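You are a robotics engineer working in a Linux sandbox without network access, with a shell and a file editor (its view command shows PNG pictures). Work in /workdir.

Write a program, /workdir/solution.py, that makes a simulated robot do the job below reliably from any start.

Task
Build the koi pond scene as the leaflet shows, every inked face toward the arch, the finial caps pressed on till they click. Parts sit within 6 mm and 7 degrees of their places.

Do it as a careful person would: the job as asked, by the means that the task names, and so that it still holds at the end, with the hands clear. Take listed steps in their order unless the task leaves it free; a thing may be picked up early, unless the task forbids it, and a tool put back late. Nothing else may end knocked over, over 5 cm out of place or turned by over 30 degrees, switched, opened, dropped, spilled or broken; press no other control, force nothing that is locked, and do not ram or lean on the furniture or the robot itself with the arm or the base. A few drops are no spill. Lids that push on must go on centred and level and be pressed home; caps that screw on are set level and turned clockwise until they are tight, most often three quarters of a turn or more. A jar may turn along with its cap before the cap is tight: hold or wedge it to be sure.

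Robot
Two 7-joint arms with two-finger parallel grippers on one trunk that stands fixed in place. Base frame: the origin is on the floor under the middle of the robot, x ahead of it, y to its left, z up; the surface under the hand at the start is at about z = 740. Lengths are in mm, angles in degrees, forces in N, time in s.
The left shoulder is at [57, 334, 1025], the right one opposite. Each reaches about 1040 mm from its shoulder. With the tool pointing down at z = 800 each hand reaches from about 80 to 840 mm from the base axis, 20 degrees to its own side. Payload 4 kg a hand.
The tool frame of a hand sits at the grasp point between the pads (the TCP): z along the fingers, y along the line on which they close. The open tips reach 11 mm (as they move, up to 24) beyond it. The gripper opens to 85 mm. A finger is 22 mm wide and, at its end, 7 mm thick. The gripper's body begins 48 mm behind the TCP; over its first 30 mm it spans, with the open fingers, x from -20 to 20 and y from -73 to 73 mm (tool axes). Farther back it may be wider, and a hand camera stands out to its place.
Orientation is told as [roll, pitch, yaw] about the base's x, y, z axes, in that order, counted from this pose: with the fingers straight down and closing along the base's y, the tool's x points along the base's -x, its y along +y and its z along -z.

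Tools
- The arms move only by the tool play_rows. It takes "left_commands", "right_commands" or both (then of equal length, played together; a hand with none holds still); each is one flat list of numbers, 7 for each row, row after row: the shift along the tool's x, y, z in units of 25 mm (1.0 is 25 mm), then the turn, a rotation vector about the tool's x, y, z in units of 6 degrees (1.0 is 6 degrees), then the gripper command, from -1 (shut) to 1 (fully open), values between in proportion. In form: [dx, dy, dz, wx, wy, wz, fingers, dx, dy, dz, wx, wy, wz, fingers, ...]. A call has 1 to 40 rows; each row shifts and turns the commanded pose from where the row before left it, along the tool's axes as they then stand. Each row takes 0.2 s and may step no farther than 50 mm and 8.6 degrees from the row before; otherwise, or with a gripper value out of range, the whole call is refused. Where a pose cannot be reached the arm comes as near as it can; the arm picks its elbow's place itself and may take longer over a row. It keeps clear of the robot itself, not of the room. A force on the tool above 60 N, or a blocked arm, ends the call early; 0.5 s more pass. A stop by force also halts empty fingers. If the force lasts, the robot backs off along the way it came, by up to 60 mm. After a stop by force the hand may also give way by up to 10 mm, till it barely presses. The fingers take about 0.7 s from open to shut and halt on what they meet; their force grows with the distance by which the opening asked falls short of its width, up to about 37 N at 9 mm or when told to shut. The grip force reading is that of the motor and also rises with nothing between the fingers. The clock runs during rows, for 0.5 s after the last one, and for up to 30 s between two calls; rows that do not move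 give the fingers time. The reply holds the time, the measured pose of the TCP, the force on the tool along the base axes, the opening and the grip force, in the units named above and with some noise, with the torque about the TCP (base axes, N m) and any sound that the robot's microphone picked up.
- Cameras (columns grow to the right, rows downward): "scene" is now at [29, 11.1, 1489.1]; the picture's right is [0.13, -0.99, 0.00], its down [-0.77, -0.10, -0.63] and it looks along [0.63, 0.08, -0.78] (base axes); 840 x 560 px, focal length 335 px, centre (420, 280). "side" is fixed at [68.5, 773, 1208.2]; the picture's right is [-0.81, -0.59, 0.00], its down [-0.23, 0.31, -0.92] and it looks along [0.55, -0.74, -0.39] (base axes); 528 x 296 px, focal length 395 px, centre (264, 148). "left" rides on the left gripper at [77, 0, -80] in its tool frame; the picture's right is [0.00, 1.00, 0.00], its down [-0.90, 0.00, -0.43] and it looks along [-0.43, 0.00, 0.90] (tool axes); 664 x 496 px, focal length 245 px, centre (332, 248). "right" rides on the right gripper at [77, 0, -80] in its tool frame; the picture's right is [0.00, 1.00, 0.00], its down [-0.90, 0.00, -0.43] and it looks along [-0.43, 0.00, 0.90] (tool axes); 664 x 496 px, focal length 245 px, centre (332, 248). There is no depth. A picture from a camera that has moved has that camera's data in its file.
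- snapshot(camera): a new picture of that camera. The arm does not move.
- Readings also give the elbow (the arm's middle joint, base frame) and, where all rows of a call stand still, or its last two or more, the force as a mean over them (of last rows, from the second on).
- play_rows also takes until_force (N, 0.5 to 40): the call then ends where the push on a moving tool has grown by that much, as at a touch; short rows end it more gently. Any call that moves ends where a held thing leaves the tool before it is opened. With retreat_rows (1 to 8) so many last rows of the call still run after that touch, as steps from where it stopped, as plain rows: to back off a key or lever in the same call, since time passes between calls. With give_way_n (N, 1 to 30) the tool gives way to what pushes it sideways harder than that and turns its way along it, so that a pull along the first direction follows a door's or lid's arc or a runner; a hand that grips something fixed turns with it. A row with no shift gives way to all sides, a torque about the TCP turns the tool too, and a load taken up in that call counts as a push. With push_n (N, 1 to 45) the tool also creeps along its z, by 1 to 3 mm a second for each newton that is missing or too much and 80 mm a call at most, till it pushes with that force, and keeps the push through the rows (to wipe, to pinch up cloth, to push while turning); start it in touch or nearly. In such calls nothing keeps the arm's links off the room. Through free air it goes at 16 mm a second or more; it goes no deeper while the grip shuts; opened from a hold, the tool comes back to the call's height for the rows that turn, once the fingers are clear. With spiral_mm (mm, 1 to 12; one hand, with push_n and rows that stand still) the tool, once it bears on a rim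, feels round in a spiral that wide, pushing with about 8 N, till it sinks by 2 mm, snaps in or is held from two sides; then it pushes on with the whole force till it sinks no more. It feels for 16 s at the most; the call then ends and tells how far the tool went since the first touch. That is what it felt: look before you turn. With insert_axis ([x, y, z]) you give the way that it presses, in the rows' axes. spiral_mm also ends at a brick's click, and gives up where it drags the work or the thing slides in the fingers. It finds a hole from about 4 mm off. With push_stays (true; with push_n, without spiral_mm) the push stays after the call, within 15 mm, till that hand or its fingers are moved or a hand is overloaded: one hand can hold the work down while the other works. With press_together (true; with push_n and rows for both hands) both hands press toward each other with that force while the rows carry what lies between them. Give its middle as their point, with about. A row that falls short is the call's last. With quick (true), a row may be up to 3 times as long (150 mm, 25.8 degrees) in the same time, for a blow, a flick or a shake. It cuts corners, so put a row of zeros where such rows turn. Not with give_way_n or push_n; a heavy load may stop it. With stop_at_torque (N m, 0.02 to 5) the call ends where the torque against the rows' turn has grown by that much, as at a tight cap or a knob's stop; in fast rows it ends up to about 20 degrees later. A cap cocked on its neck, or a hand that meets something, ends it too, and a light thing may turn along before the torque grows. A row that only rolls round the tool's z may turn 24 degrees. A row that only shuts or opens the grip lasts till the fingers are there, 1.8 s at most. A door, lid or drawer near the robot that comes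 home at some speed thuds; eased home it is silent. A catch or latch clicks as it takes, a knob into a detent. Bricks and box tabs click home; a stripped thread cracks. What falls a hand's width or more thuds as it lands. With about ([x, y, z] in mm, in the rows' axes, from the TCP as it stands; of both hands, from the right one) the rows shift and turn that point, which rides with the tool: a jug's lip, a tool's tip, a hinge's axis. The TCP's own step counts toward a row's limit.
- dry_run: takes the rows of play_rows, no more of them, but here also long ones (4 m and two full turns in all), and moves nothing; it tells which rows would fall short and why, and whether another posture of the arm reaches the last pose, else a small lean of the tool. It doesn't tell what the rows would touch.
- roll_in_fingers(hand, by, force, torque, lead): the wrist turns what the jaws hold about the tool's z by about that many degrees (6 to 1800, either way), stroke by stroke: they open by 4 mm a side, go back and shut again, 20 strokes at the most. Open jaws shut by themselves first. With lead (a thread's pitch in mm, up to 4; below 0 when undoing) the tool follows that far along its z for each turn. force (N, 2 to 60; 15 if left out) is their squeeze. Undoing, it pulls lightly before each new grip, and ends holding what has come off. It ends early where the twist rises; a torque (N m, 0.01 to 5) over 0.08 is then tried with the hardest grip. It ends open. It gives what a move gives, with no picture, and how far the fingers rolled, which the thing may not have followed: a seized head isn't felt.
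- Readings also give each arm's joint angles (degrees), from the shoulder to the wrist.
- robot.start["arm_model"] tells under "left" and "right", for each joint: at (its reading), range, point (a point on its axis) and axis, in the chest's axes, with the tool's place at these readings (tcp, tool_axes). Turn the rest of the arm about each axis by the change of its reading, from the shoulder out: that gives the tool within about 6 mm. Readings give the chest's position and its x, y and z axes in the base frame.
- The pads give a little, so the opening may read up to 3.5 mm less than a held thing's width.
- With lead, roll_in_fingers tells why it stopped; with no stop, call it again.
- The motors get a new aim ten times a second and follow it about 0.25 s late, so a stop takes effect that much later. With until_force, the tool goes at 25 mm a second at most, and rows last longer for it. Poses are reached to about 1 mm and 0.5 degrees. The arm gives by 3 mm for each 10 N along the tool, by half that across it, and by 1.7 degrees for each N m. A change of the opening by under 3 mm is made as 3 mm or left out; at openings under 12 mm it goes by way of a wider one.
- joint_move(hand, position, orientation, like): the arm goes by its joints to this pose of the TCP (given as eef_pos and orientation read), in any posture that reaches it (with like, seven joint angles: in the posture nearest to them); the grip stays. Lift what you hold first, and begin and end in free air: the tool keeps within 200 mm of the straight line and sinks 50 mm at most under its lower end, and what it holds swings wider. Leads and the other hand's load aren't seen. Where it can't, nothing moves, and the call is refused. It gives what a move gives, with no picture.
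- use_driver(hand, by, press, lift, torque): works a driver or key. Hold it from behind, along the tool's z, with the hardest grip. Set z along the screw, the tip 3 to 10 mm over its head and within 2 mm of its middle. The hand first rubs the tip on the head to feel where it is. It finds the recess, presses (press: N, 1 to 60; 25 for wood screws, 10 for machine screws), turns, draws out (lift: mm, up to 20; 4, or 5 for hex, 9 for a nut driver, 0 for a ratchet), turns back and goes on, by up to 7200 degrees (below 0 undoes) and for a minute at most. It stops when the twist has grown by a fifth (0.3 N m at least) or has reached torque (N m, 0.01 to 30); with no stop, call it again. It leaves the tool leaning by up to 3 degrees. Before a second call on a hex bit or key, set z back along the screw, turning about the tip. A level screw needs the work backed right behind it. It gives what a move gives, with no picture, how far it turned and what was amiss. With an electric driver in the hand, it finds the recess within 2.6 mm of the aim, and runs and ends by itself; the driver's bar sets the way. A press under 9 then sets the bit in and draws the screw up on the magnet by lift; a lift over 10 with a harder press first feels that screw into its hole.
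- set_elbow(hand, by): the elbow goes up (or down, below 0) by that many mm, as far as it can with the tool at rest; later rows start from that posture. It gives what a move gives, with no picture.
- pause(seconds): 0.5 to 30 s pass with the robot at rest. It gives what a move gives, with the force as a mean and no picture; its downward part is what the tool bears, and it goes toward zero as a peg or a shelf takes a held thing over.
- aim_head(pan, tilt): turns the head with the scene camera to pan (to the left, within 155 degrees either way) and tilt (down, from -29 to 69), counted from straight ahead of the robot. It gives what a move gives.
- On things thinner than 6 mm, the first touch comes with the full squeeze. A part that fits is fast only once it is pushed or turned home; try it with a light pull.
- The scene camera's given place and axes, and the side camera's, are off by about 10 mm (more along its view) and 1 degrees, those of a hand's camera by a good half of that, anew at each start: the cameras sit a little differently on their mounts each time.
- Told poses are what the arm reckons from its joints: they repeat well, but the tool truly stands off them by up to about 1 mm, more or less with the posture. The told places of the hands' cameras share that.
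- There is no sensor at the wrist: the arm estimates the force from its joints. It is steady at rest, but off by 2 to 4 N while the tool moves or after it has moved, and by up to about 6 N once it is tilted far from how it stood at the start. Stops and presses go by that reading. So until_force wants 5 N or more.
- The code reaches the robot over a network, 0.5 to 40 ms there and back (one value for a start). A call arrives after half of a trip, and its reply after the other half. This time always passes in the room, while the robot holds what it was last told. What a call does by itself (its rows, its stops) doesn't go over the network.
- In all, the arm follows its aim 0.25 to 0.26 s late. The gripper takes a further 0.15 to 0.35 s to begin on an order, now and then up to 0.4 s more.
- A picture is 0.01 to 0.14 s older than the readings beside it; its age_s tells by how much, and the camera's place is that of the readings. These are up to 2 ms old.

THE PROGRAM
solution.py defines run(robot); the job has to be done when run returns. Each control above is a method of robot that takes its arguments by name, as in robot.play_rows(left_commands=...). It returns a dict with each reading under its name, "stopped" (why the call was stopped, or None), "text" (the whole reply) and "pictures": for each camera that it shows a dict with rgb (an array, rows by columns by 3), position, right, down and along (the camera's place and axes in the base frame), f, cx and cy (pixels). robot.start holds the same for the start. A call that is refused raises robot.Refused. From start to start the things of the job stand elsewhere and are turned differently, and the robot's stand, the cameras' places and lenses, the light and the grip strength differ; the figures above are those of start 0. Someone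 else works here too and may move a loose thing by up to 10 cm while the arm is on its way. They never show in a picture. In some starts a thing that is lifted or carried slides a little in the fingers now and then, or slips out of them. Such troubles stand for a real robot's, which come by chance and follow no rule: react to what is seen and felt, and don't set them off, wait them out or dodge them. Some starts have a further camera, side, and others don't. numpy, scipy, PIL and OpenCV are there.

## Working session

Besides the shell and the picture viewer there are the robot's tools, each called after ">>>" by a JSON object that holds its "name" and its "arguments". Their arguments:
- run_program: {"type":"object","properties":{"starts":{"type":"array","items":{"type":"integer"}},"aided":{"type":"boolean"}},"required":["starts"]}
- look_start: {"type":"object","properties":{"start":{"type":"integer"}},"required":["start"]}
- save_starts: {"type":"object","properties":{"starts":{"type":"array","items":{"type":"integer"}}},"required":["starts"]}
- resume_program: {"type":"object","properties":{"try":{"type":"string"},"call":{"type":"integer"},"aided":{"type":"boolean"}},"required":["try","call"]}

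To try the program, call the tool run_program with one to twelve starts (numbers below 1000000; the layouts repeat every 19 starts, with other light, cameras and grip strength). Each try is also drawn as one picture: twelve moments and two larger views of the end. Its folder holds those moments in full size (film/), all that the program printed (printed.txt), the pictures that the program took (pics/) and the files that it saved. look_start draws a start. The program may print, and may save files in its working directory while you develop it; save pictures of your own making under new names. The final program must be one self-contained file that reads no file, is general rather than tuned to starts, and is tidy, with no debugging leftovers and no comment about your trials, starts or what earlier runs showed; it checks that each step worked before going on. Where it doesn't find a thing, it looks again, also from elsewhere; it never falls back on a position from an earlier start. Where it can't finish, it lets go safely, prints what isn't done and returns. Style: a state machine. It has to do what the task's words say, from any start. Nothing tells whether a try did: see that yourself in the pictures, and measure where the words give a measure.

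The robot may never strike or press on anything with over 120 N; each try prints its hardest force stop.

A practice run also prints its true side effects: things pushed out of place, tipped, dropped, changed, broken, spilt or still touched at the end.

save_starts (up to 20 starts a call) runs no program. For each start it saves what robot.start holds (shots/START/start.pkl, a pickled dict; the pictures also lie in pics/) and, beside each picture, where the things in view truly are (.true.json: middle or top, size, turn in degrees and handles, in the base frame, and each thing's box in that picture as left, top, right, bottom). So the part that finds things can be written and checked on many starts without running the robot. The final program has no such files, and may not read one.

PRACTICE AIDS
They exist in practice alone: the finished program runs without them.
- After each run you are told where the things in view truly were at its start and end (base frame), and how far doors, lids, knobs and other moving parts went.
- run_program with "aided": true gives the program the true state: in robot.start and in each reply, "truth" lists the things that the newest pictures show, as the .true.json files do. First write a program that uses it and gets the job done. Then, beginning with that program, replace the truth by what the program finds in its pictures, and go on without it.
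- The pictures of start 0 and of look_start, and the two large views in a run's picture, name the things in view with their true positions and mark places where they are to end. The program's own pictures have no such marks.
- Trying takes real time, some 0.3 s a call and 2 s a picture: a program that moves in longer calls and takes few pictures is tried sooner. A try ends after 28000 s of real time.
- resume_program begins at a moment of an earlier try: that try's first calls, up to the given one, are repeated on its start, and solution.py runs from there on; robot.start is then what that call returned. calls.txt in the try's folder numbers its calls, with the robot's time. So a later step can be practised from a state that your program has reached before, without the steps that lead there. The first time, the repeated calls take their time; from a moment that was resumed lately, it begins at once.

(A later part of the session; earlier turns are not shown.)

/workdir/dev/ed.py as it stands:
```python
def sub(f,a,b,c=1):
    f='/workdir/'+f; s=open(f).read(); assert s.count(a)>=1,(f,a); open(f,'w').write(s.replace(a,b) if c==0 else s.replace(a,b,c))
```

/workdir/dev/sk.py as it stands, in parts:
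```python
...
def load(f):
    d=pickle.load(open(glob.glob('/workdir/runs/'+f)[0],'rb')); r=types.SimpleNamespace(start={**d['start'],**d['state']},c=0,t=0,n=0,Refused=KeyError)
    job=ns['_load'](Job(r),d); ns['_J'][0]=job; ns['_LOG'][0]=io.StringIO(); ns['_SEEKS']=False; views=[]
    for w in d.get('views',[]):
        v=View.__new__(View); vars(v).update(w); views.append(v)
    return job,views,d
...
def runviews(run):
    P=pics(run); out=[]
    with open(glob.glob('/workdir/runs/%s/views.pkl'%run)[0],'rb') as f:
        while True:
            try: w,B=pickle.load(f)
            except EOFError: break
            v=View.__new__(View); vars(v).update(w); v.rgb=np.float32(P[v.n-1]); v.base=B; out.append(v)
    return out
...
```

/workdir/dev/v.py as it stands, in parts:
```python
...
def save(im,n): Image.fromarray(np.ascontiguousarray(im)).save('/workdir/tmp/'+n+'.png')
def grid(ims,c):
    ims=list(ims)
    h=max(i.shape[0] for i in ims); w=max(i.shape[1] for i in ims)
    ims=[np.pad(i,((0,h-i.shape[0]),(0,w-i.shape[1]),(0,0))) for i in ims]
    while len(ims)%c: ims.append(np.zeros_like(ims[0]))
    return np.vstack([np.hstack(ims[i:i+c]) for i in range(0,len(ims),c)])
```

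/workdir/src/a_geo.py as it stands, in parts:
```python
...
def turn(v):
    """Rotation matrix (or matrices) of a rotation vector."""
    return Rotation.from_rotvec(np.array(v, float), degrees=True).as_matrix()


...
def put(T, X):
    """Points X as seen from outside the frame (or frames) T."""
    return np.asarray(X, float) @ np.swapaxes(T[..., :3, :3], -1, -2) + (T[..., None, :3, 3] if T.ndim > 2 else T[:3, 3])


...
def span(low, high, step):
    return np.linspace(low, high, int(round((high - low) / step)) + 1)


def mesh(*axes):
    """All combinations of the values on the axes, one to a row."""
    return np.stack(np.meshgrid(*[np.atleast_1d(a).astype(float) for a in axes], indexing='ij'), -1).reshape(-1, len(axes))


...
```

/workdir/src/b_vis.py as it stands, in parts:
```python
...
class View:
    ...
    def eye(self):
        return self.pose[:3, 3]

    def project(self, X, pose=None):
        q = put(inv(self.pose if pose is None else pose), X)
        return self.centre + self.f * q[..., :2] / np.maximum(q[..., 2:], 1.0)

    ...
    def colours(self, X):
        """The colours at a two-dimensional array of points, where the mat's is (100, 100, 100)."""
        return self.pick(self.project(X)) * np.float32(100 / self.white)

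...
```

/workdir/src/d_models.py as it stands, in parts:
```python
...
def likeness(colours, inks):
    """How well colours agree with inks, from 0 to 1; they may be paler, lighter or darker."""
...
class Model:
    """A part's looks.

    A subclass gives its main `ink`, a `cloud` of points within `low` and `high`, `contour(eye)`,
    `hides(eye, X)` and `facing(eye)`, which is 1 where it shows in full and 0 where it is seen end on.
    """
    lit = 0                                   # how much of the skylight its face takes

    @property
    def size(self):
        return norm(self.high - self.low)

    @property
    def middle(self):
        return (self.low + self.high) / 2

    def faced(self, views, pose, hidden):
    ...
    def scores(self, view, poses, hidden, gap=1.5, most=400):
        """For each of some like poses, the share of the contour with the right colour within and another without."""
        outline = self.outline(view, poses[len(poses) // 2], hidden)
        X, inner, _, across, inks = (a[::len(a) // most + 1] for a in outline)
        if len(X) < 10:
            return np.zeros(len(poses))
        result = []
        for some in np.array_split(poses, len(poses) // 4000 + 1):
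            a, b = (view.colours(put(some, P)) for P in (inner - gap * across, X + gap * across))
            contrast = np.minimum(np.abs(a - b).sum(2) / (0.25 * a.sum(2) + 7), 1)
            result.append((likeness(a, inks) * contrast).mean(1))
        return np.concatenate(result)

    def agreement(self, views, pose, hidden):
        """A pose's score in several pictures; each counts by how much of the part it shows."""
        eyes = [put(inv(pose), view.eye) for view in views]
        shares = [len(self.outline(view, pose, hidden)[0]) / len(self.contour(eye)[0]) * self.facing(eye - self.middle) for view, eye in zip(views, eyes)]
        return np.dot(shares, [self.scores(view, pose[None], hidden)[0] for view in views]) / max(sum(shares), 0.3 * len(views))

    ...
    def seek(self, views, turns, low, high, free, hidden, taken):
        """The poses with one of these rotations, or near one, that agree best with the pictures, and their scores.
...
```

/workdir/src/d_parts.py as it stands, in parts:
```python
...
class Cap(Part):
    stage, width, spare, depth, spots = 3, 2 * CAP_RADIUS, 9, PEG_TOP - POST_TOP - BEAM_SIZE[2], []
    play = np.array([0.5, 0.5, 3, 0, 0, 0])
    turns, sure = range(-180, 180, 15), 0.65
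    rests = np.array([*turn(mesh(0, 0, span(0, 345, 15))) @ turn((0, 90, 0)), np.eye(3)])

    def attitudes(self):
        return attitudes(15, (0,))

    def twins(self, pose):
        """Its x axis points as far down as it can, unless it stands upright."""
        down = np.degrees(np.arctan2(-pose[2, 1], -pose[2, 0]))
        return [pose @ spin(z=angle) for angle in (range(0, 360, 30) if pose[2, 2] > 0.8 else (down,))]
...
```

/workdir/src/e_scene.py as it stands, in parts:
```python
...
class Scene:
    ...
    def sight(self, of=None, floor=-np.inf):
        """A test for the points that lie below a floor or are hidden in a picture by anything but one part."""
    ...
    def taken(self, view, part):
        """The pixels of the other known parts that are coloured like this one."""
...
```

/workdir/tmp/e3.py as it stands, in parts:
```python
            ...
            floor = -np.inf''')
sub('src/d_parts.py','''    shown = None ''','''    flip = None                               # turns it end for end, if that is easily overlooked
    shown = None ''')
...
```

```bash
cd /workdir/dev; cut -c1-200 ../tmp/fa.out; python nl.py 022 | cut -c1-1100 | sed 's/ | plan \([a-z]*\) usual[^|]*|/ \1 |/; s/ | \(PLAN\|CONSIDER\|CARRY\|RELEASE\|CHECK\|PICK\)@[0-9]*//g; s/the commanded pose is now th[e]*//'
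```

```text
1 0 t 818 real 101 swings 7 noroute 28 | The scene is built. |  []
2 0 t 714 real 76 swings 3 noroute 2 | The scene is built. |  []
5 0 t 796 real 90 swings 10 noroute 31 | The scene is built. |  []
6 0 t 750 real 90 swings 3 noroute 3 | the right cap is out of reach. | The scene is built. |  []
7 0 t 693 real 78 swings 1 noroute 0 | The scene is built. |  []
8 0 t 795 real 91 swings 9 noroute 23 | The scene is built. |  []
13 0 t 789 real 91 swings 9 noroute 30 | The scene is built. |  []
14 0 t 774 real 92 swings 8 noroute 33 | The scene is built. |  []
16 0 t 799 real 89 swings 10 noroute 38 | The scene is built. |  []
18 0 t 709 real 82 swings 2 noroute 1 | The scene is built. |  []
 | FIND_BASE@0 | SWING left | SWING right | SURVEY@8 0.84 0.76 0.70 0.69 0.74 0.59 0.72 0.67 0.68 0.38 0.55 | seek beam 1 0.96 [-178 8.4 -21 0 0 -18] low -1.0 | seek cap 1 0.94 [-116 -236 -11 42 83 -42] low -1.0 | seek cap 1 0.93 [-100 -295 -11 -66 71 66] low -1.0 0.92 0.96 0.75 0.90 0.94 0.74
80 LOCATE left reed 0.52 right | right {} stopped in row 9 (right hand): the held thing left the tool;  ['heard: thud'] F [1.3, -1.5, -0.3] op 0.0 z 940.3
94 RECOVER left reed the left reed slipped out
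94 LOCATE left reed | no route right [10 -173 170] slack 107 | no route right [21 -158 147] slack 102 | no route right [-0.4 -188 194] slack 111 | no route right [-2 -191 158] slack 156 | no route right [23 -154 180] slack 56 | SWING right | ELBOW right | no route right [10 -43 170] slack 25 | no route right [21 -58 147] slack 31 | no route right [-5 -57 170] slack 61 | no route right [-2 -25 158] slack 34 | no route right [-0.3 -28 194] slack 19 | ELBOW right | SWING right | seek reed 4 0.54 [50 -184 9.8 7.1 -35 -24] low 16.7 | plan left faces w 3.0 off 0 tips [0 -11 78] z [0.3 -0.5 -0.8] part [50 -184 9.8 7.1 -35 -24] | no route left [-19 -164 124] slack 118 | SWING left | ALIGN@154 0.75 | INSERT@160 0.70 0.73 0.74
168 LOCATE right reed 0.69 right | ALIGN@184 | ELBOW left 0.73 | INSERT@195 0.71 0.74 0.73
206 LOCATE sky | ELBOW left 0.84 left | no route left [85 279 135] slack 16 | no route left [85 279 135] slack 16 | SWING left | ALIGN@232 0.78 | INSERT@239 0.71 0.71 0.55
247 LOCATE blue wave 0.95 left | ALIGN@264 0.83 | INSERT@270 0.90 0.91 0.47
278 LOCATE orange koi 0.74 right | no route right [19 27 117] slack 21 | SWING right | ALIGN@298 0.86 | INSERT@305 0.87 0.86 0.56
317 LOCATE white koi 0.78 right | ALIGN@335 0.90 | INSERT@341 0.89 0.90 0.81
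350 LOCATE teal wave 0.92 left | ALIGN@362 0.84 | INSERT@372 0.89 0.90 0.36
380 LOCATE yellow koi 0.68 right | ALIGN@398 0.87 | INSERT@405 0.86 0.88 0.54
414 LOCATE red koi 0.85 right | right {} stopped in row 6 (right hand): the held thing left the tool;  [] F [0.5, -0.9, -0.7] op 0.0 z 888.6
431 RECOVER red koi the red koi slipped out
431 LOCATE red koi | ELBOW right | seek red koi 4 0.69 [-19 -245 11 0 -0.6 -0.1] low 17.0 right | ALIGN@460 0.91 | INSERT@466 0.88 0.85 0.43
474 LOCATE green wave 0.79 left | ALIGN@492 0.72 | INSERT@499 0.60 0.62 0.44
511 LOCATE left lily 0.69 right | ALIGN@528 0.71 | INSERT@535 0.62 0.73 0.51
543 LOCATE right lily 0.74 right | ALIGN@563 0.77 | INSERT@569 0.65 0.73 0.74
577 LOCATE pebbles 0.95 left | ALIGN@594 0.71 | INSERT@601 0.75 0.75 0.51
609 LOCATE left post 0.85 right | ALIGN@629 0.88 | INSERT@636 0.90 0.89
642 LOCATE right post 0.85 right | ALIGN@660 0.86 | INSERT@666 0.89 0.78
674 LOCATE beam | seek beam 2 0.93 [-179 7.9 -20 0 0 -19] low -0.4 left | no route left [-180 4 68] slack 162 | SWING left 0.98 | ALIGN@704 0.89 | INSERT@715 0.88 0.92 0.75
723 LOCATE left cap | seek cap 2 0.89 [-116 -234 -10 44 82 -44] low -0.1 | plan right aside w 19.4 off 0 tips [8.2 0 7] z [0 0 -1] part [-116 -234 -10 44 82 -44] 0.91 | SET_DOWN@739
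749 LOCATE left cap | seek cap 2 0.83 [-153 -196 -9.9 8.1 90 -8.1] low 0.4 right | no route right [-133 -199 68] slack 135 | ELBOW right | SWING right 0.94 | FEEL@777 | PRESS@781 0.82 0.60
787 LOCATE right cap | ELBOW right | seek cap 2 0.87 [-100 -295 -9.7 -63 73 63] low 0.6 | plan left aside w 26.0 off 0 tips [3.5 0 13] z [0.4 -0.1 -0.9] part [-100 -295 -9.7 -63 73 63] | no route left [-134 -277 63] slack 42 | SWING left | no route left [-134 -277 63] slack 42
802 RECOVER right cap the right cap is out of reach
802 LOCATE right cap | ELBOW right | seek cap 2 0.88 [-101 -295 -9.8 -63 73 63] low 0.5 | plan right aside w 26.0 off 0 tips [5.9 0 13] z [0.2 0 -1] part [-101 -295 -9.8 -63 73 63] | no route right [-116 -280 66] slack 178 | ELBOW right | SWING right 0.86 | SET_DOWN@825
832 LOCATE right cap | seek cap 2 0.92 [-141 -281 -20 0 0 9.3] low -0.1 right | no route right [-142 -284 66] slack 213 | SWING right 0.92 | FEEL@859
906 RECOVER right cap the right cap does not find its peg | SET_DOWN@906
913 LOCATE right cap | seek cap 2 0.88 [-141 -287 -9.7 -69 70 69] low 0.6 right 0.91 | right {} stopped in row 9 (right hand): the held thing left the tool;  ['heard: thud'] F [0.8, -1.7, 0.9] op 0.0 z 979.0
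934 RECOVER right cap the right cap slipped out
934 LOCATE right cap | seek cap 4 0.94 [-104 -181 -20 -0.2 -1.1 -68] low 0.3 left 0.96 | left {} stopped in row 6 (left hand): the held thing left the tool;  ['heard: thud'] F [-1.0, 0.4, -1.5] op 0.0 z 949.2
965 RECOVER right cap the right cap slipped out
965 LOCATE right cap | seek cap 4 0.89 [-100 -164 -3.4 -79 104 34] low 0.4
983 RECOVER right cap there is no way to hold the right cap
983 LOCATE right cap | seek cap 4 0.87 [-103 -155 -5.6 29 102 -13] low 1.3
1001 RECOVER right cap there is no way to hold the right cap
1001 LOCATE right cap | seek cap 4 0.87 [-99 -163 -4.2 -68 112 25] low -1.1
1019 RECOVER right cap there is no way to hold the right cap
1019 LOCATE right cap | seek cap 4 0.88 [-100 -163 -2.5 -80 110 31] low -0.7
1037 RECOVER right cap there is no way to hold the right cap
1037 LOCATE right cap | seek cap 4 0.86 [-103 -155 -5.7 29 103 -14] low 1.2
1055 RECOVER right cap there is no way to hold the right cap | FINISH@1055
```

View /workdir/runs/022_start29/film.png

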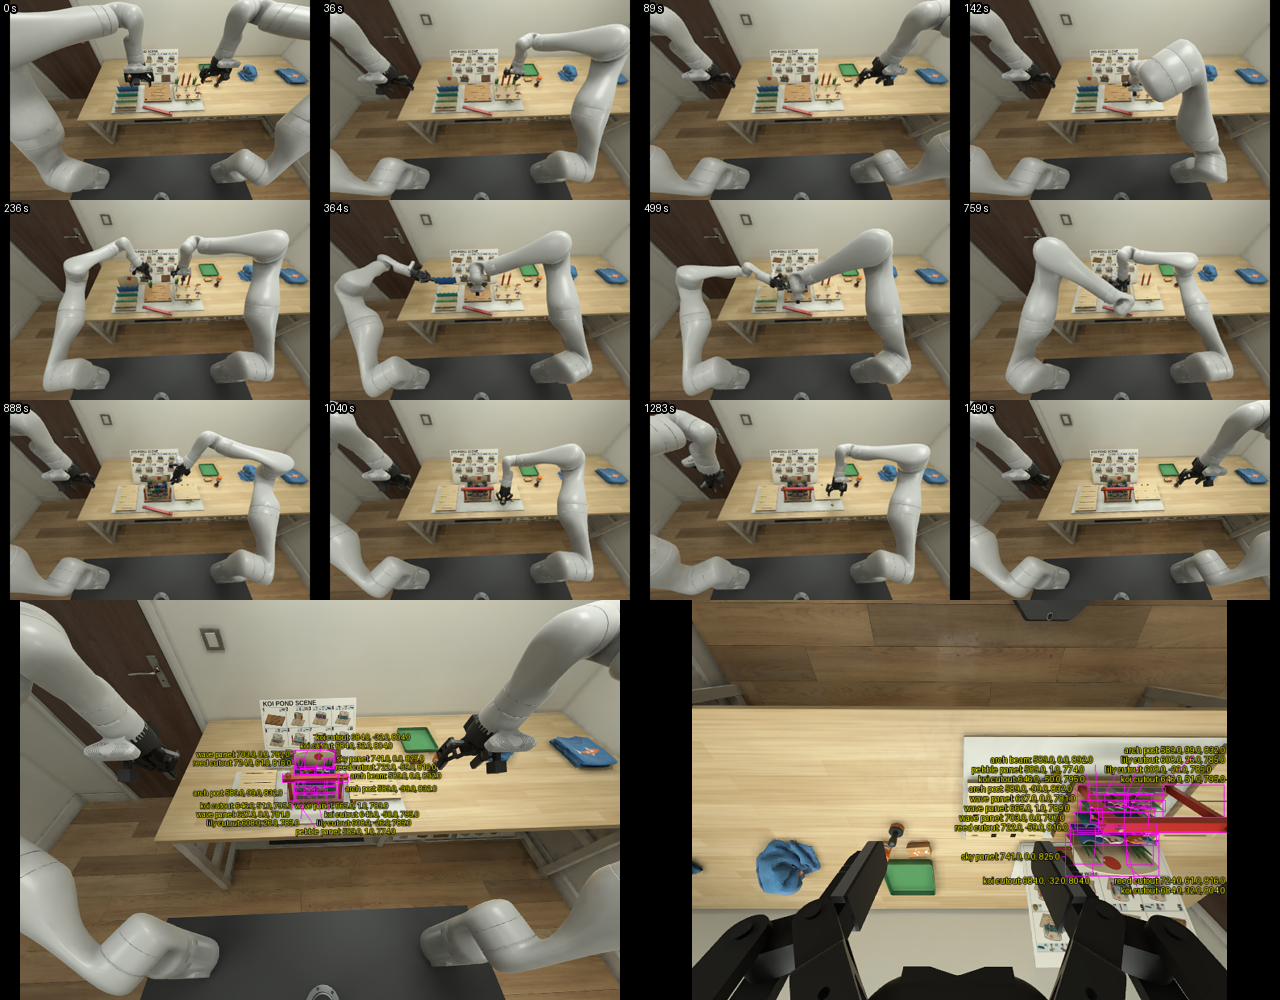

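```bash
cd /workdir/dev; awk '$1>=838 && $1<=910' ../runs/022_start29/notes.txt | cut -c1-230 | grep -v "no route" | sed 's/stopped in row//; s/; the commanded.*\] F/ F/' | head -40; awk '$1>=770 && $1<=786' ../runs/022_start29/notes.txt | cut -c1-230; awk '$1>=965 && $1<=983' ../runs/022_start29/notes.txt | cut -c1-150; cat sk.py; ls ../runs/022_start29/seek*
```

```text
 838 1147.7   look right #121 0 12 [665.24   0.19 768.15  -0.01] err [ 0.34 -0.14 -0.1 ] q [  14   48   18   73  -13   79 -175]
 842 1151.9   look right #122 0 30 [665.24   0.19 768.15  -0.01] err [ 0.38 -0.15  0.04] q [  -5   28    0  110  -18   36 -106]
 842 1151.9     seek cap 2 0.92 [-141.32 -281.31  -20.1     0.      0.      9.28] low -0.1 real 1496
 842 1151.9 PLAN right cap  real 1496
 842 1151.9   plan right usual w 19.4 off 0 tips [-2.8  0.   2. ] z [ 0.  0. -1.] part [-141.32 -281.31  -20.1     0.      0.     69.28]
 842 1151.9 PICK right cap  real 1499
 847 1167.1     joint_move right {} None [] F [0.7, 0.8, -0.3] op 84.8 z 1087.8 q [-38   9 -35  90   6  82  46]
 851 1170.5   look right #123 0 0 [665.24   0.19 768.15  -0.01] err [0.41 0.04 0.07] q [-16  40 -33  99  28  49  39]
 851 1170.5     match cap 1 0.92 [-143.12 -284.43  -20.1     0.      0.     69.44]
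 853 1174.5     play_rows right {'until_force': 12} None [] F [2.3, -1.2, -0.3] op 28.0 z 773.7 q [-14  46 -30 102  34  41  35]
 854 1176.0     grip right 0 19.6 24.6
 855 1177.5 CONSIDER right cap  real 1521
 855 1177.5   about 75
 855 1177.5 CARRY right cap [-196.71   16.47 -129.99    0.07    0.04   -5.31] real 1521
 859 1184.6 FEEL right cap [-0.04  0.57 22.72  0.07  0.24  0.08] real 1532
 861 1185.6   look right #124 13 13 [665.24   0.19 768.15  -0.01] err [0.39 0.   0.08] q [  6  46 -37  64  26  78  35]
 864 1189.4     play_rows right {'until_force': 6}  9 (right hand): the force on the tool changed by as much as was asked; the  [] F [0.6, -2.0, 1.0] op 19.6 z 933.5 q [  6  46 -37  66  26  76  35]
 867 1193.8     play_rows right {'until_force': 6}  10 (right hand): the force on the tool changed by as much as was asked; the [] F [1.2, -0.4, 0.5] op 19.6 z 933.5 q [  6  46 -36  67  26  75  35]
 870 1198.5     play_rows right {'until_force': 6}  9 (right hand): the force on the tool changed by as much as was asked; the  [] F [1.0, -0.9, 2.7] op 19.6 z 933.4 q [  7  46 -36  65  26  76  34]
 877 1205.8     play_rows right {'until_force': 6}  9 (right hand): the force on the tool changed by as much as was asked; the  [] F [1.5, -0.8, 1.7] op 19.6 z 933.2 q [  7  46 -36  67  26  75  35]
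 881 1211.3     play_rows right {'until_force': 6}  10 (right hand): the force on the tool changed by as much as was asked; the [] F [0.8, -0.1, 1.2] op 19.6 z 933.5 q [  6  46 -35  66  25  75  36]
 884 1216.1     play_rows right {'until_force': 6}  11 (right hand): the force on the tool changed by as much as was asked; the [] F [1.3, -0.5, 1.9] op 19.6 z 933.6 q [  6  46 -35  67  25  75  36]
 887 1221.0     play_rows right {'until_force': 6}  11 (right hand): the force on the tool changed by as much as was asked; the [] F [2.1, -0.8, 1.5] op 19.6 z 933.4 q [  7  45 -35  67  25  75  35]
 890 1225.6     play_rows right {'until_force': 6}  8 (right hand): the force on the tool changed by as much as was asked; the  [] F [0.4, -0.6, 1.6] op 19.6 z 933.6 q [  7  46 -34  66  25  76  36]
 895 1232.0     play_rows right {'until_force': 6}  10 (right hand): the force on the tool changed by as much as was asked; the [] F [2.0, -0.1, 1.7] op 19.6 z 933.1 q [  8  46 -34  66  24  75  35]
 898 1236.9     play_rows right {'until_force': 6}  11 (right hand): the force on the tool changed by as much as was asked; the [] F [0.6, -1.6, 1.1] op 19.6 z 933.5 q [  8  46 -34  65  25  75  36]
 902 1242.9     play_rows right {'until_force': 6}  10 (right hand): the force on the tool changed by as much as was asked; the [] F [0.8, -0.4, 1.1] op 19.6 z 933.3 q [  6  45 -34  68  24  74  36]
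 905 1248.0     play_rows right {'until_force': 6}  10 (right hand): the force on the tool changed by as much as was asked; the [] F [0.3, -0.3, 1.9] op 19.6 z 933.6 q [  8  46 -33  65  24  75  36]
 906 1249.3 RECOVER right cap the right cap does not find its peg [ 5.92  0.12 22.83 -0.23 -0.16  0.18] real 1601
 906 1249.3 SET_DOWN right cap [ 5.92  0.12 22.83 -0.23 -0.16  0.18] real 1601
 771 1034.5     play_rows right {'until_force': 12} None [] F [1.1, -1.2, 2.1] op 28.0 z 775.1 q [ -8  62 -39  74  26  73 -41]
 772 1036.2     grip right 0 19.6 25.1
 773 1037.5 CONSIDER left cap  real 1369
 773 1037.5   about 90
 773 1037.5 CARRY left cap [-293.18   77.3  -121.35   75.71   64.57  -75.97] real 1369
 777 1047.2 FEEL left cap [-0.07  1.   22.21 -0.15  0.15  0.04] real 1382
 779 1048.2   look right #114 0 0 [665.24   0.19 768.15  -0.01] err [ 0.71 -0.33  0.35] q [-21  90 -91  84  41  34  53]
 781 1051.8     play_rows right {'until_force': 6} None [] F [1.3, -1.6, 4.8] op 19.6 z 921.6 q [-21  93 -92  84  43  33  54]
 781 1051.8 PRESS left cap [-0.1  -0.45  2.35 -0.29 -0.35  0.06] real 1389
 782 1055.2     play_rows right {'until_force': 25} stopped in row 15 (right hand): the force on the tool changed by as much as was asked; the ['heard: snap'] F [2.6, -2.3, 1.9] op 19.6 z 920.6 q [-21  92 -91  85  43  33  54]
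 783 1055.9 RELEASE left cap [-0.21  0.15  1.06 -0.05  0.25  0.12] real 1399
 784 1057.7     grip right 29.1 28.8 0.1
 785 1059.0 CHECK left cap  real 1403
 965 1358.3     play_rows left {} stopped in row 6 (left hand): the held thing left the tool; the commanded pose is now the  ['heard: thud'] F [-1.0, 
 965 1358.3 RECOVER right cap the right cap slipped out  real 1727
 965 1358.3 LOCATE right cap  real 1727
 971 1368.1   look right #133 0 33 [665.53   0.38 768.13  -0.09] err [ 0.36 -0.04  0.09] q [-14  59 -70  70  47  90 131]
 975 1372.3   look right #134 0 32 [665.53   0.38 768.13  -0.09] err [ 0.37 -0.01  0.26] q [-34  62 -86 100  66  68 171]
 979 1375.9   look right #135 12 32 [665.53   0.38 768.13  -0.09] err [0.17 0.23 0.07] q [ -6  31 -44 127  91  35  70]
 983 1379.0   look right #136 15 17 [665.53   0.38 768.13  -0.09] err [0.32 0.14 0.09] q [ -1  39 -48  95  47  63  76]
 983 1379.0     seek cap 4 0.89 [ -99.55 -163.62   -3.43  -79.28  103.9    33.84] low 0.4 real 1751
 983 1379.0 PLAN right cap  real 1751
 983 1379.0 RECOVER right cap there is no way to hold the right cap  real 1754
 983 1379.0 LOCATE right cap  real 1754
from dd import *
from h1 import show
def load(f):
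    d=pickle.load(open(glob.glob('/workdir/runs/'+f)[0],'rb')); r=types.SimpleNamespace(start={**d['start'],**d['state']},c=0,t=0,n=0,Refused=KeyError)
    job=ns['_load'](Job(r),d); ns['_J'][0]=job; ns['_LOG'][0]=io.StringIO(); ns['_SEEKS']=False; views=[]
    for w in d.get('views',[]):
        v=View.__new__(View); vars(v).update(w); views.append(v)
    return job,views,d
if __name__=='__main__':
    ims=[]
    for f in sys.argv[1:]:
        job,views,d=load(f); ims+=show(views,job.part.model,d['found'][0],'%s %.2f'%(d['part'],d['found'][1]),size=330)
    save(grid(ims,4),'sk')
def runviews(run):
    P=pics(run); out=[]
    with open(glob.glob('/workdir/runs/%s/views.pkl'%run)[0],'rb') as f:
        while True:
            try: w,B=pickle.load(f)
            except EOFError: break
            v=View.__new__(View); vars(v).update(w); v.rgb=np.float32(P[v.n-1]); v.base=B; out.append(v)
    return out
def plan_view(v,B,z,x0=-220,x1=260,y0=-420,y1=380,s=1.5):
    xs=x1-np.arange(int((x1-x0)*s))/s; ys=y1-np.arange(int((y1-y0)*s))/s
    im=np.uint8(v.pick(v.project(put(B,mesh(xs,ys,z))).reshape(len(xs),len(ys),2),method=cv2.INTER_CUBIC).clip(0,255))
    for x in range(-400,400,20):
        for y in range(-500,500,20): cv2.circle(im,(int((y1-y)*s),int((x1-x)*s)),2 if x%100==0 and y%100==0 else 1,(255,0,255) if x%100 and y%100 else (0,0,255),-1)
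    return im
../runs/022_start29/seek1001_18.pkl
../runs/022_start29/seek1019_19.pkl
../runs/022_start29/seek1037_20.pkl
../runs/022_start29/seek1055_21.pkl
../runs/022_start29/seek139_7.pkl
../runs/022_start29/seek450_8.pkl
../runs/022_start29/seek687_9.pkl
../runs/022_start29/seek731_10.pkl
../runs/022_start29/seek759_11.pkl
../runs/022_start29/seek799_12.pkl
../runs/022_start29/seek811_13.pkl
../runs/022_start29/seek842_14.pkl
../runs/022_start29/seek923_15.pkl
../runs/022_start29/seek953_16.pkl
../runs/022_start29/seek983_17.pkl
```

```bash
cd /workdir/dev; cat > c1.py <<'E'
from sk import *
job,views,d=load('022_start29/seek983_17.pkl')
ims=[]
def crop(v,P,r=45,s=4):
    u=v.project(P).astype(int); im=np.uint8(v.rgb); im=cv2.copyMakeBorder(im,r,r,r,r,0)[u[1]:u[1]+2*r,u[0]:u[0]+2*r]
    return cv2.resize(im,None,fx=s,fy=s,interpolation=cv2.INTER_CUBIC)
P=put(d['found'][0],(0,0,10))
ims=[crop(v,P,40) for v in views]
V={v.n:v for v in runviews('022_start29')}
B=job.scene.base
ims+=[crop(V[n],put(B,(-142,-283,-10)),40) for n in (121,122,123)]+[crop(V[124],put(B,(-76,-99,155)),80,2)]
save(grid(ims,4),'a')
E
python c1.py
```

```text
(no output)
```

View /workdir/tmp/a.png

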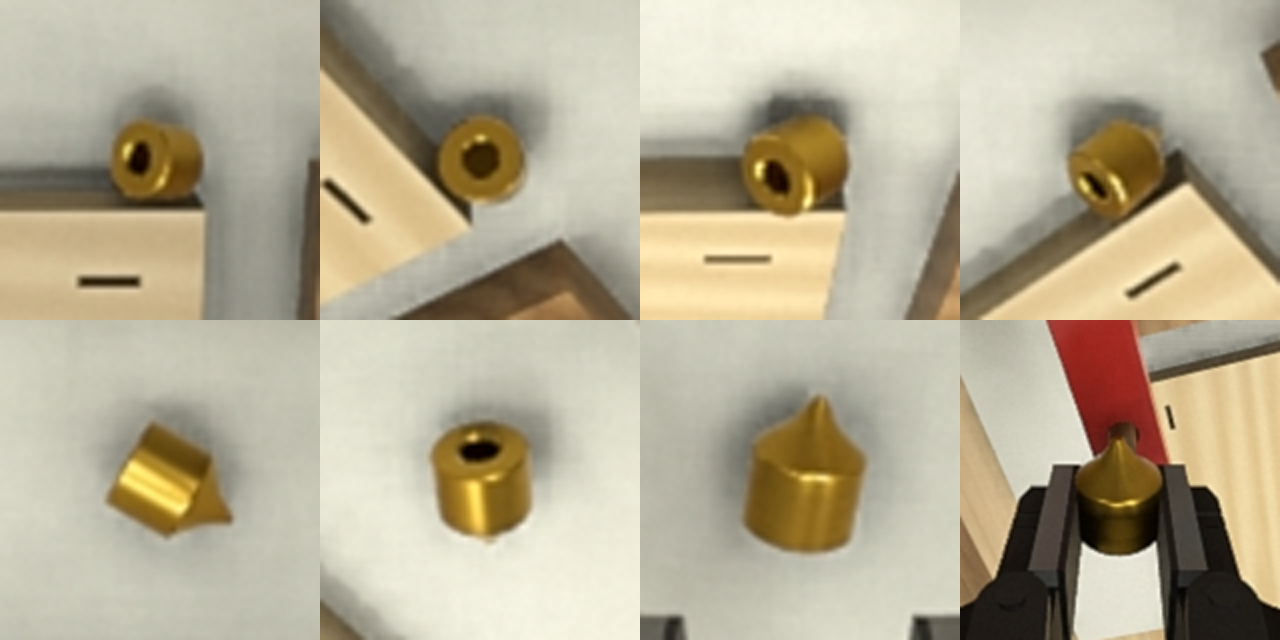

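```bash
cd /workdir/dev; PYTHONPATH=.:$PYTHONPATH python - <<'E'
from ed import sub
sub('src/d_models.py','''            result.append((likeness(a, inks) * contrast).mean(1))''','''            result.append((likeness(a, inks) * contrast * (1 - self.sheen * likeness(b, inks))).mean(1))''')
sub('src/d_models.py','''    lit = 0                                   # how much of the skylight its face takes
''','''    lit = 0                                   # how much of the skylight its face takes
    sheen = 0                                 # 1 if highlights make edges within it
''')
sub('src/d_parts.py','''    rests = np.array([*turn(mesh(0, 0, span(0, 345, 15))) @ turn((0, 90, 0)), np.eye(3)])''','''    rests = np.vstack([turn(mesh(0, 0, span(0, 345, 15))) @ turn((0, tilt, 0)) for tilt in (90, 127)] + [np.eye(3)[None]])''')
E
cat > c2.py <<'E'
from sk import *
for f in sorted(glob.glob('/workdir/runs/*/seek*.pkl')):
    d=pickle.load(open(f,'rb'))
    if d['part']!='cap' or 'racks' not in d: continue
    try: job,views,d=load(f[14:])
    except Exception as e: continue
    part=job.part; m=part.model; hid=job.scene.sight(part); tk=[job.scene.taken(v,part) for v in views]
    turns,low,high,free=d['args']
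    if len(turns)<60: turns=part.rests
    res=m.seek(views,turns,low,high,free,hid,tk); s=f[14:-4]+' '
    for sh in 0,1:
        m.sheen=sh; R=sorted([(m.agreement(views,p,hid),p) for p,_ in res],key=lambda x:-x[0]); out=[]
        for sc,p in R:
            if all(p[:3,2]@o[:3,2]<.9 for _,o in out): out.append((sc,p))
        s+=' || '+' '.join('%.2f(t%.0f a%.0f)'%(sc,np.degrees(np.arccos(p[2,2].clip(-1,1))),np.degrees(np.arctan2(p[1,2],p[0,2]))) for sc,p in out[:3])
    print(s,flush=True)
E
python c2.py
```

```text
018_start1/seek202_8  || 0.87(t90 a139) 0.70(t127 a135) 0.67(t127 a-6) || 0.83(t90 a139) 0.63(t127 a135) 0.55(t90 a-131)
018_start1/seek236_9  || 0.89(t90 a-130) 0.82(t127 a52) 0.77(t90 a50) || 0.85(t90 a-130) 0.73(t127 a52) 0.65(t90 a50)
018_start3/seek212_9  || 0.81(t90 a119) 0.72(t127 a112) 0.66(t127 a3) || 0.77(t90 a119) 0.65(t127 a112) 0.57(t127 a-46)
018_start3/seek264_10  || 0.90(t90 a-137) 0.87(t90 a124) 0.84(t127 a130) || 0.68(t90 a-137) 0.62(t127 a130) 0.61(t90 a124)
018_start3/seek274_11  || 0.92(t90 a-142) 0.89(t90 a135) 0.88(t127 a125) || 0.68(t90 a-137) 0.62(t127 a125) 0.61(t90 a135)
018_start3/seek284_12  || 0.91(t90 a-138) 0.86(t90 a138) 0.86(t127 a124) || 0.66(t90 a-136) 0.61(t127 a124) 0.57(t127 a32)
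018_start3/seek294_13  || 0.91(t90 a-139) 0.85(t127 a123) 0.85(t127 a40) || 0.65(t90 a-136) 0.57(t127 a40) 0.56(t90 a47)
019_start11/seek218_9  || 0.85(t90 a-8) 0.67(t90 a172) 0.67(t127 a1) || 0.82(t90 a-8) 0.59(t127 a1) 0.56(t90 a172)
019_start11/seek257_10  || 0.92(t0 a0) 0.81(t127 a-6) 0.75(t90 a55) || 0.71(t0 a0) 0.55(t127 a-6) 0.53(t90 a-130)
019_start11/seek352_11  || 0.68(t127 a-5) 0.66(t90 a52) 0.64(t90 a-129) || 0.57(t127 a-5) 0.57(t90 a52) 0.57(t90 a-129)
019_start11/seek369_13  || 0.89(t0 a0) 0.66(t127 a-10) 0.66(t90 a49) || 0.84(t0 a0) 0.58(t90 a62) 0.58(t90 a-128)
019_start11/seek385_15  || 0.89(t0 a0) 0.67(t90 a50) 0.65(t127 a7) || 0.84(t0 a0) 0.59(t90 a62) 0.57(t90 a-129)
019_start11/seek401_17  || 0.89(t0 a0) 0.66(t90 a52) 0.65(t127 a20) || 0.84(t0 a0) 0.58(t90 a52) 0.58(t90 a-127)
019_start11/seek436_19  || 0.49(t18 a179) 0.35(t44 a144) 0.29(t137 a-56) || 0.36(t18 a179) 0.23(t44 a144) 0.18(t15 a63)
019_start11/seek436_20  || 0.34(t138 a99) 0.34(t74 a-106) 0.33(t128 a-9) || 0.20(t74 a-106) 0.19(t138 a99) 0.18(t153 a28)
019_start11/seek454_21  || 0.20(t158 a-20) 0.14(t24 a167) 0.09(t14 a-85) || 0.16(t158 a-20) 0.13(t24 a167) 0.06(t14 a-85)
019_start11/seek454_22  || 0.29(t93 a48) 0.29(t170 a29) 0.23(t121 a54) || 0.17(t93 a48) 0.16(t162 a90) 0.13(t67 a-68)
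019_start11/seek475_23  || 0.53(t91 a-89) 0.46(t62 a-107) 0.44(t73 a97) || 0.23(t91 a-89) 0.18(t73 a97) 0.18(t62 a-107)
019_start11/seek475_24  || 0.33(t109 a69) 0.31(t81 a-129) 0.31(t25 a169) || 0.16(t109 a69) 0.14(t79 a-89) 0.13(t81 a-129)
019_start11/seek502_25  || 0.74(t84 a-96) 0.65(t85 a93) 0.48(t46 a-100) || 0.20(t84 a-96) 0.19(t85 a93) 0.13(t46 a-100)
019_start11/seek502_26  || 0.46(t108 a-65) 0.43(t83 a-92) 0.41(t82 a104) || 0.14(t108 a-65) 0.12(t82 a104) 0.12(t83 a-92)
019_start11/seek522_27  || 0.91(t1 a-172) 0.90(t179 a-13) 0.65(t105 a2) || 0.85(t1 a-172) 0.85(t179 a-13) 0.56(t105 a2)
019_start15/seek205_9  || 0.87(t90 a-167) 0.76(t127 a14) 0.73(t90 a13) || 0.83(t90 a-167) 0.64(t127 a-165) 0.63(t127 a14)
019_start15/seek287_13  || 0.85(t90 a-103) 0.81(t127 a55) 0.80(t127 a-78) || 0.58(t90 a-103) 0.53(t127 a-78) 0.50(t127 a55)
019_start15/seek325_14  || 0.84(t90 a-31) 0.69(t127 a-27) 0.69(t127 a12) || 0.80(t90 a-31) 0.59(t127 a121) 0.59(t127 a12)
019_start3/seek221_9  || 0.81(t90 a119) 0.70(t127 a102) 0.66(t90 a-60) || 0.76(t90 a119) 0.62(t127 a114) 0.53(t90 a-60)
019_start3/seek267_10  || 0.93(t90 a-141) 0.93(t127 a125) 0.92(t90 a150) || 0.65(t90 a-136) 0.62(t127 a125) 0.58(t90 a150)
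019_start3/seek283_11  || 0.93(t90 a-136) 0.92(t127 a120) 0.90(t90 a148) || 0.69(t90 a-136) 0.66(t127 a120) 0.61(t90 a148)
019_start3/seek299_12  || 0.91(t90 a-136) 0.89(t127 a120) 0.88(t90 a147) || 0.69(t90 a-136) 0.66(t127 a120) 0.60(t90 a147)
019_start3/seek315_13  || 0.92(t90 a-136) 0.90(t127 a119) 0.89(t90 a146) || 0.69(t90 a-136) 0.66(t127 a119) 0.61(t90 a146)
020_start22/seek1013_13  || 0.92(t90 a-137) 0.87(t0 a0) 0.83(t90 a41) || 0.69(t90 a-137) 0.56(t90 a45) 0.53(t127 a-122)
020_start22/seek1038_14  || 0.86(t90 a130) 0.73(t127 a121) 0.70(t127 a22) || 0.81(t90 a130) 0.66(t127 a121) 0.57(t127 a-42)
020_start22/seek965_12  || 0.84(t90 a119) 0.71(t127 a114) 0.66(t127 a-30) || 0.80(t90 a119) 0.63(t127 a114) 0.55(t127 a-30)
020_start30/seek1508_36  || 0.91(t90 a-9) 0.74(t127 a5) 0.69(t90 a173) || 0.86(t90 a-9) 0.66(t127 a5) 0.56(t90 a-109)
020_start30/seek1544_37  || 0.81(t127 a-5) 0.74(t90 a-174) 0.73(t90 a-9) || 0.49(t127 a-5) 0.47(t90 a57) 0.47(t90 a-174)
022_start29/seek1001_18  || 0.87(t106 a-26) 0.85(t124 a57) 0.82(t152 a-110) || 0.60(t106 a-26) 0.57(t124 a57) 0.56(t152 a-110)
022_start29/seek1019_19  || 0.87(t129 a55) 0.85(t107 a-25) 0.81(t55 a-104) || 0.61(t129 a62) 0.59(t107 a-25) 0.55(t150 a-118)
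022_start29/seek1037_20  || 0.88(t133 a67) 0.86(t107 a-27) 0.82(t54 a-109) || 0.62(t133 a67) 0.61(t107 a-27) 0.56(t54 a-109)
022_start29/seek1055_21  || 0.86(t106 a-26) 0.85(t127 a56) 0.81(t155 a-103) || 0.60(t106 a-26) 0.57(t127 a56) 0.56(t30 a51)
022_start29/seek731_10  || 0.89(t90 a-57) 0.74(t127 a115) 0.74(t127 a-37) || 0.82(t90 a-57) 0.65(t127 a-37) 0.61(t127 a115)
022_start29/seek759_11  || 0.83(t90 a-10) 0.67(t90 a171) 0.66(t90 a-140) || 0.79(t90 a-10) 0.57(t127 a-6) 0.56(t90 a171)
022_start29/seek799_12  || 0.87(t90 a82) 0.79(t127 a81) 0.75(t90 a-98) || 0.66(t90 a82) 0.55(t127 a81) 0.46(t90 a-98)
022_start29/seek811_13  || 0.88(t90 a81) 0.81(t127 a80) 0.75(t90 a-97) || 0.67(t90 a81) 0.58(t127 a80) 0.49(t127 a-11)
022_start29/seek842_14  || 0.87(t90 a59) 0.82(t127 a54) 0.76(t90 a-120) || 0.82(t90 a59) 0.70(t127 a54) 0.65(t90 a-120)
022_start29/seek923_15  || 0.88(t90 a90) 0.81(t127 a82) 0.74(t90 a-90) || 0.83(t90 a90) 0.72(t127 a82) 0.62(t90 a-90)
022_start29/seek953_16  || 0.94(t1 a137) 0.91(t179 a-177) 0.69(t102 a-16) || 0.83(t1 a137) 0.80(t179 a-177) 0.57(t102 a-16)
022_start29/seek983_17  || 0.89(t127 a68) 0.85(t107 a-22) 0.80(t83 a-39) || 0.57(t127 a68) 0.56(t107 a-22) 0.53(t83 a-39)
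```

```bash
cd /workdir/dev; cat > c3.py <<'E'
from sk import *
def gold(c):
    return np.clip((0.47-(c[...,2]+1)/(c[...,0]+1))/0.16+.5,0,1)*np.clip((c[...,1]/(c[...,0]+1)-.5)/.1,0,1)*np.clip((c[...,0]-14)/14,0,1)
ims=[]
for f in '018_start3/seek264_10 019_start11/seek257_10 019_start15/seek287_13 020_start22/seek1013_13 020_start30/seek1544_37 022_start29/seek983_17 022_start29/seek842_14 022_start29/seek953_16'.split():
    job,views,d=load(f+'.pkl'); P=put(d['found'][0],(0,0,12))
    for v in views[:2]:
        ax=np.linalg.svd([P-v.eye])[2]; X=(P+mesh(span(-22,22,.3),span(-22,22,.3))@ax[1:]).reshape(148,148,3); c=v.colours(X)
        ims+=[np.uint8((c*1.7).clip(0,255)),np.uint8(np.repeat(gold(c)[...,None]*255,3,2))]
save(grid(ims,8),'a')
E
python c3.py
```

```text
(no output)
```

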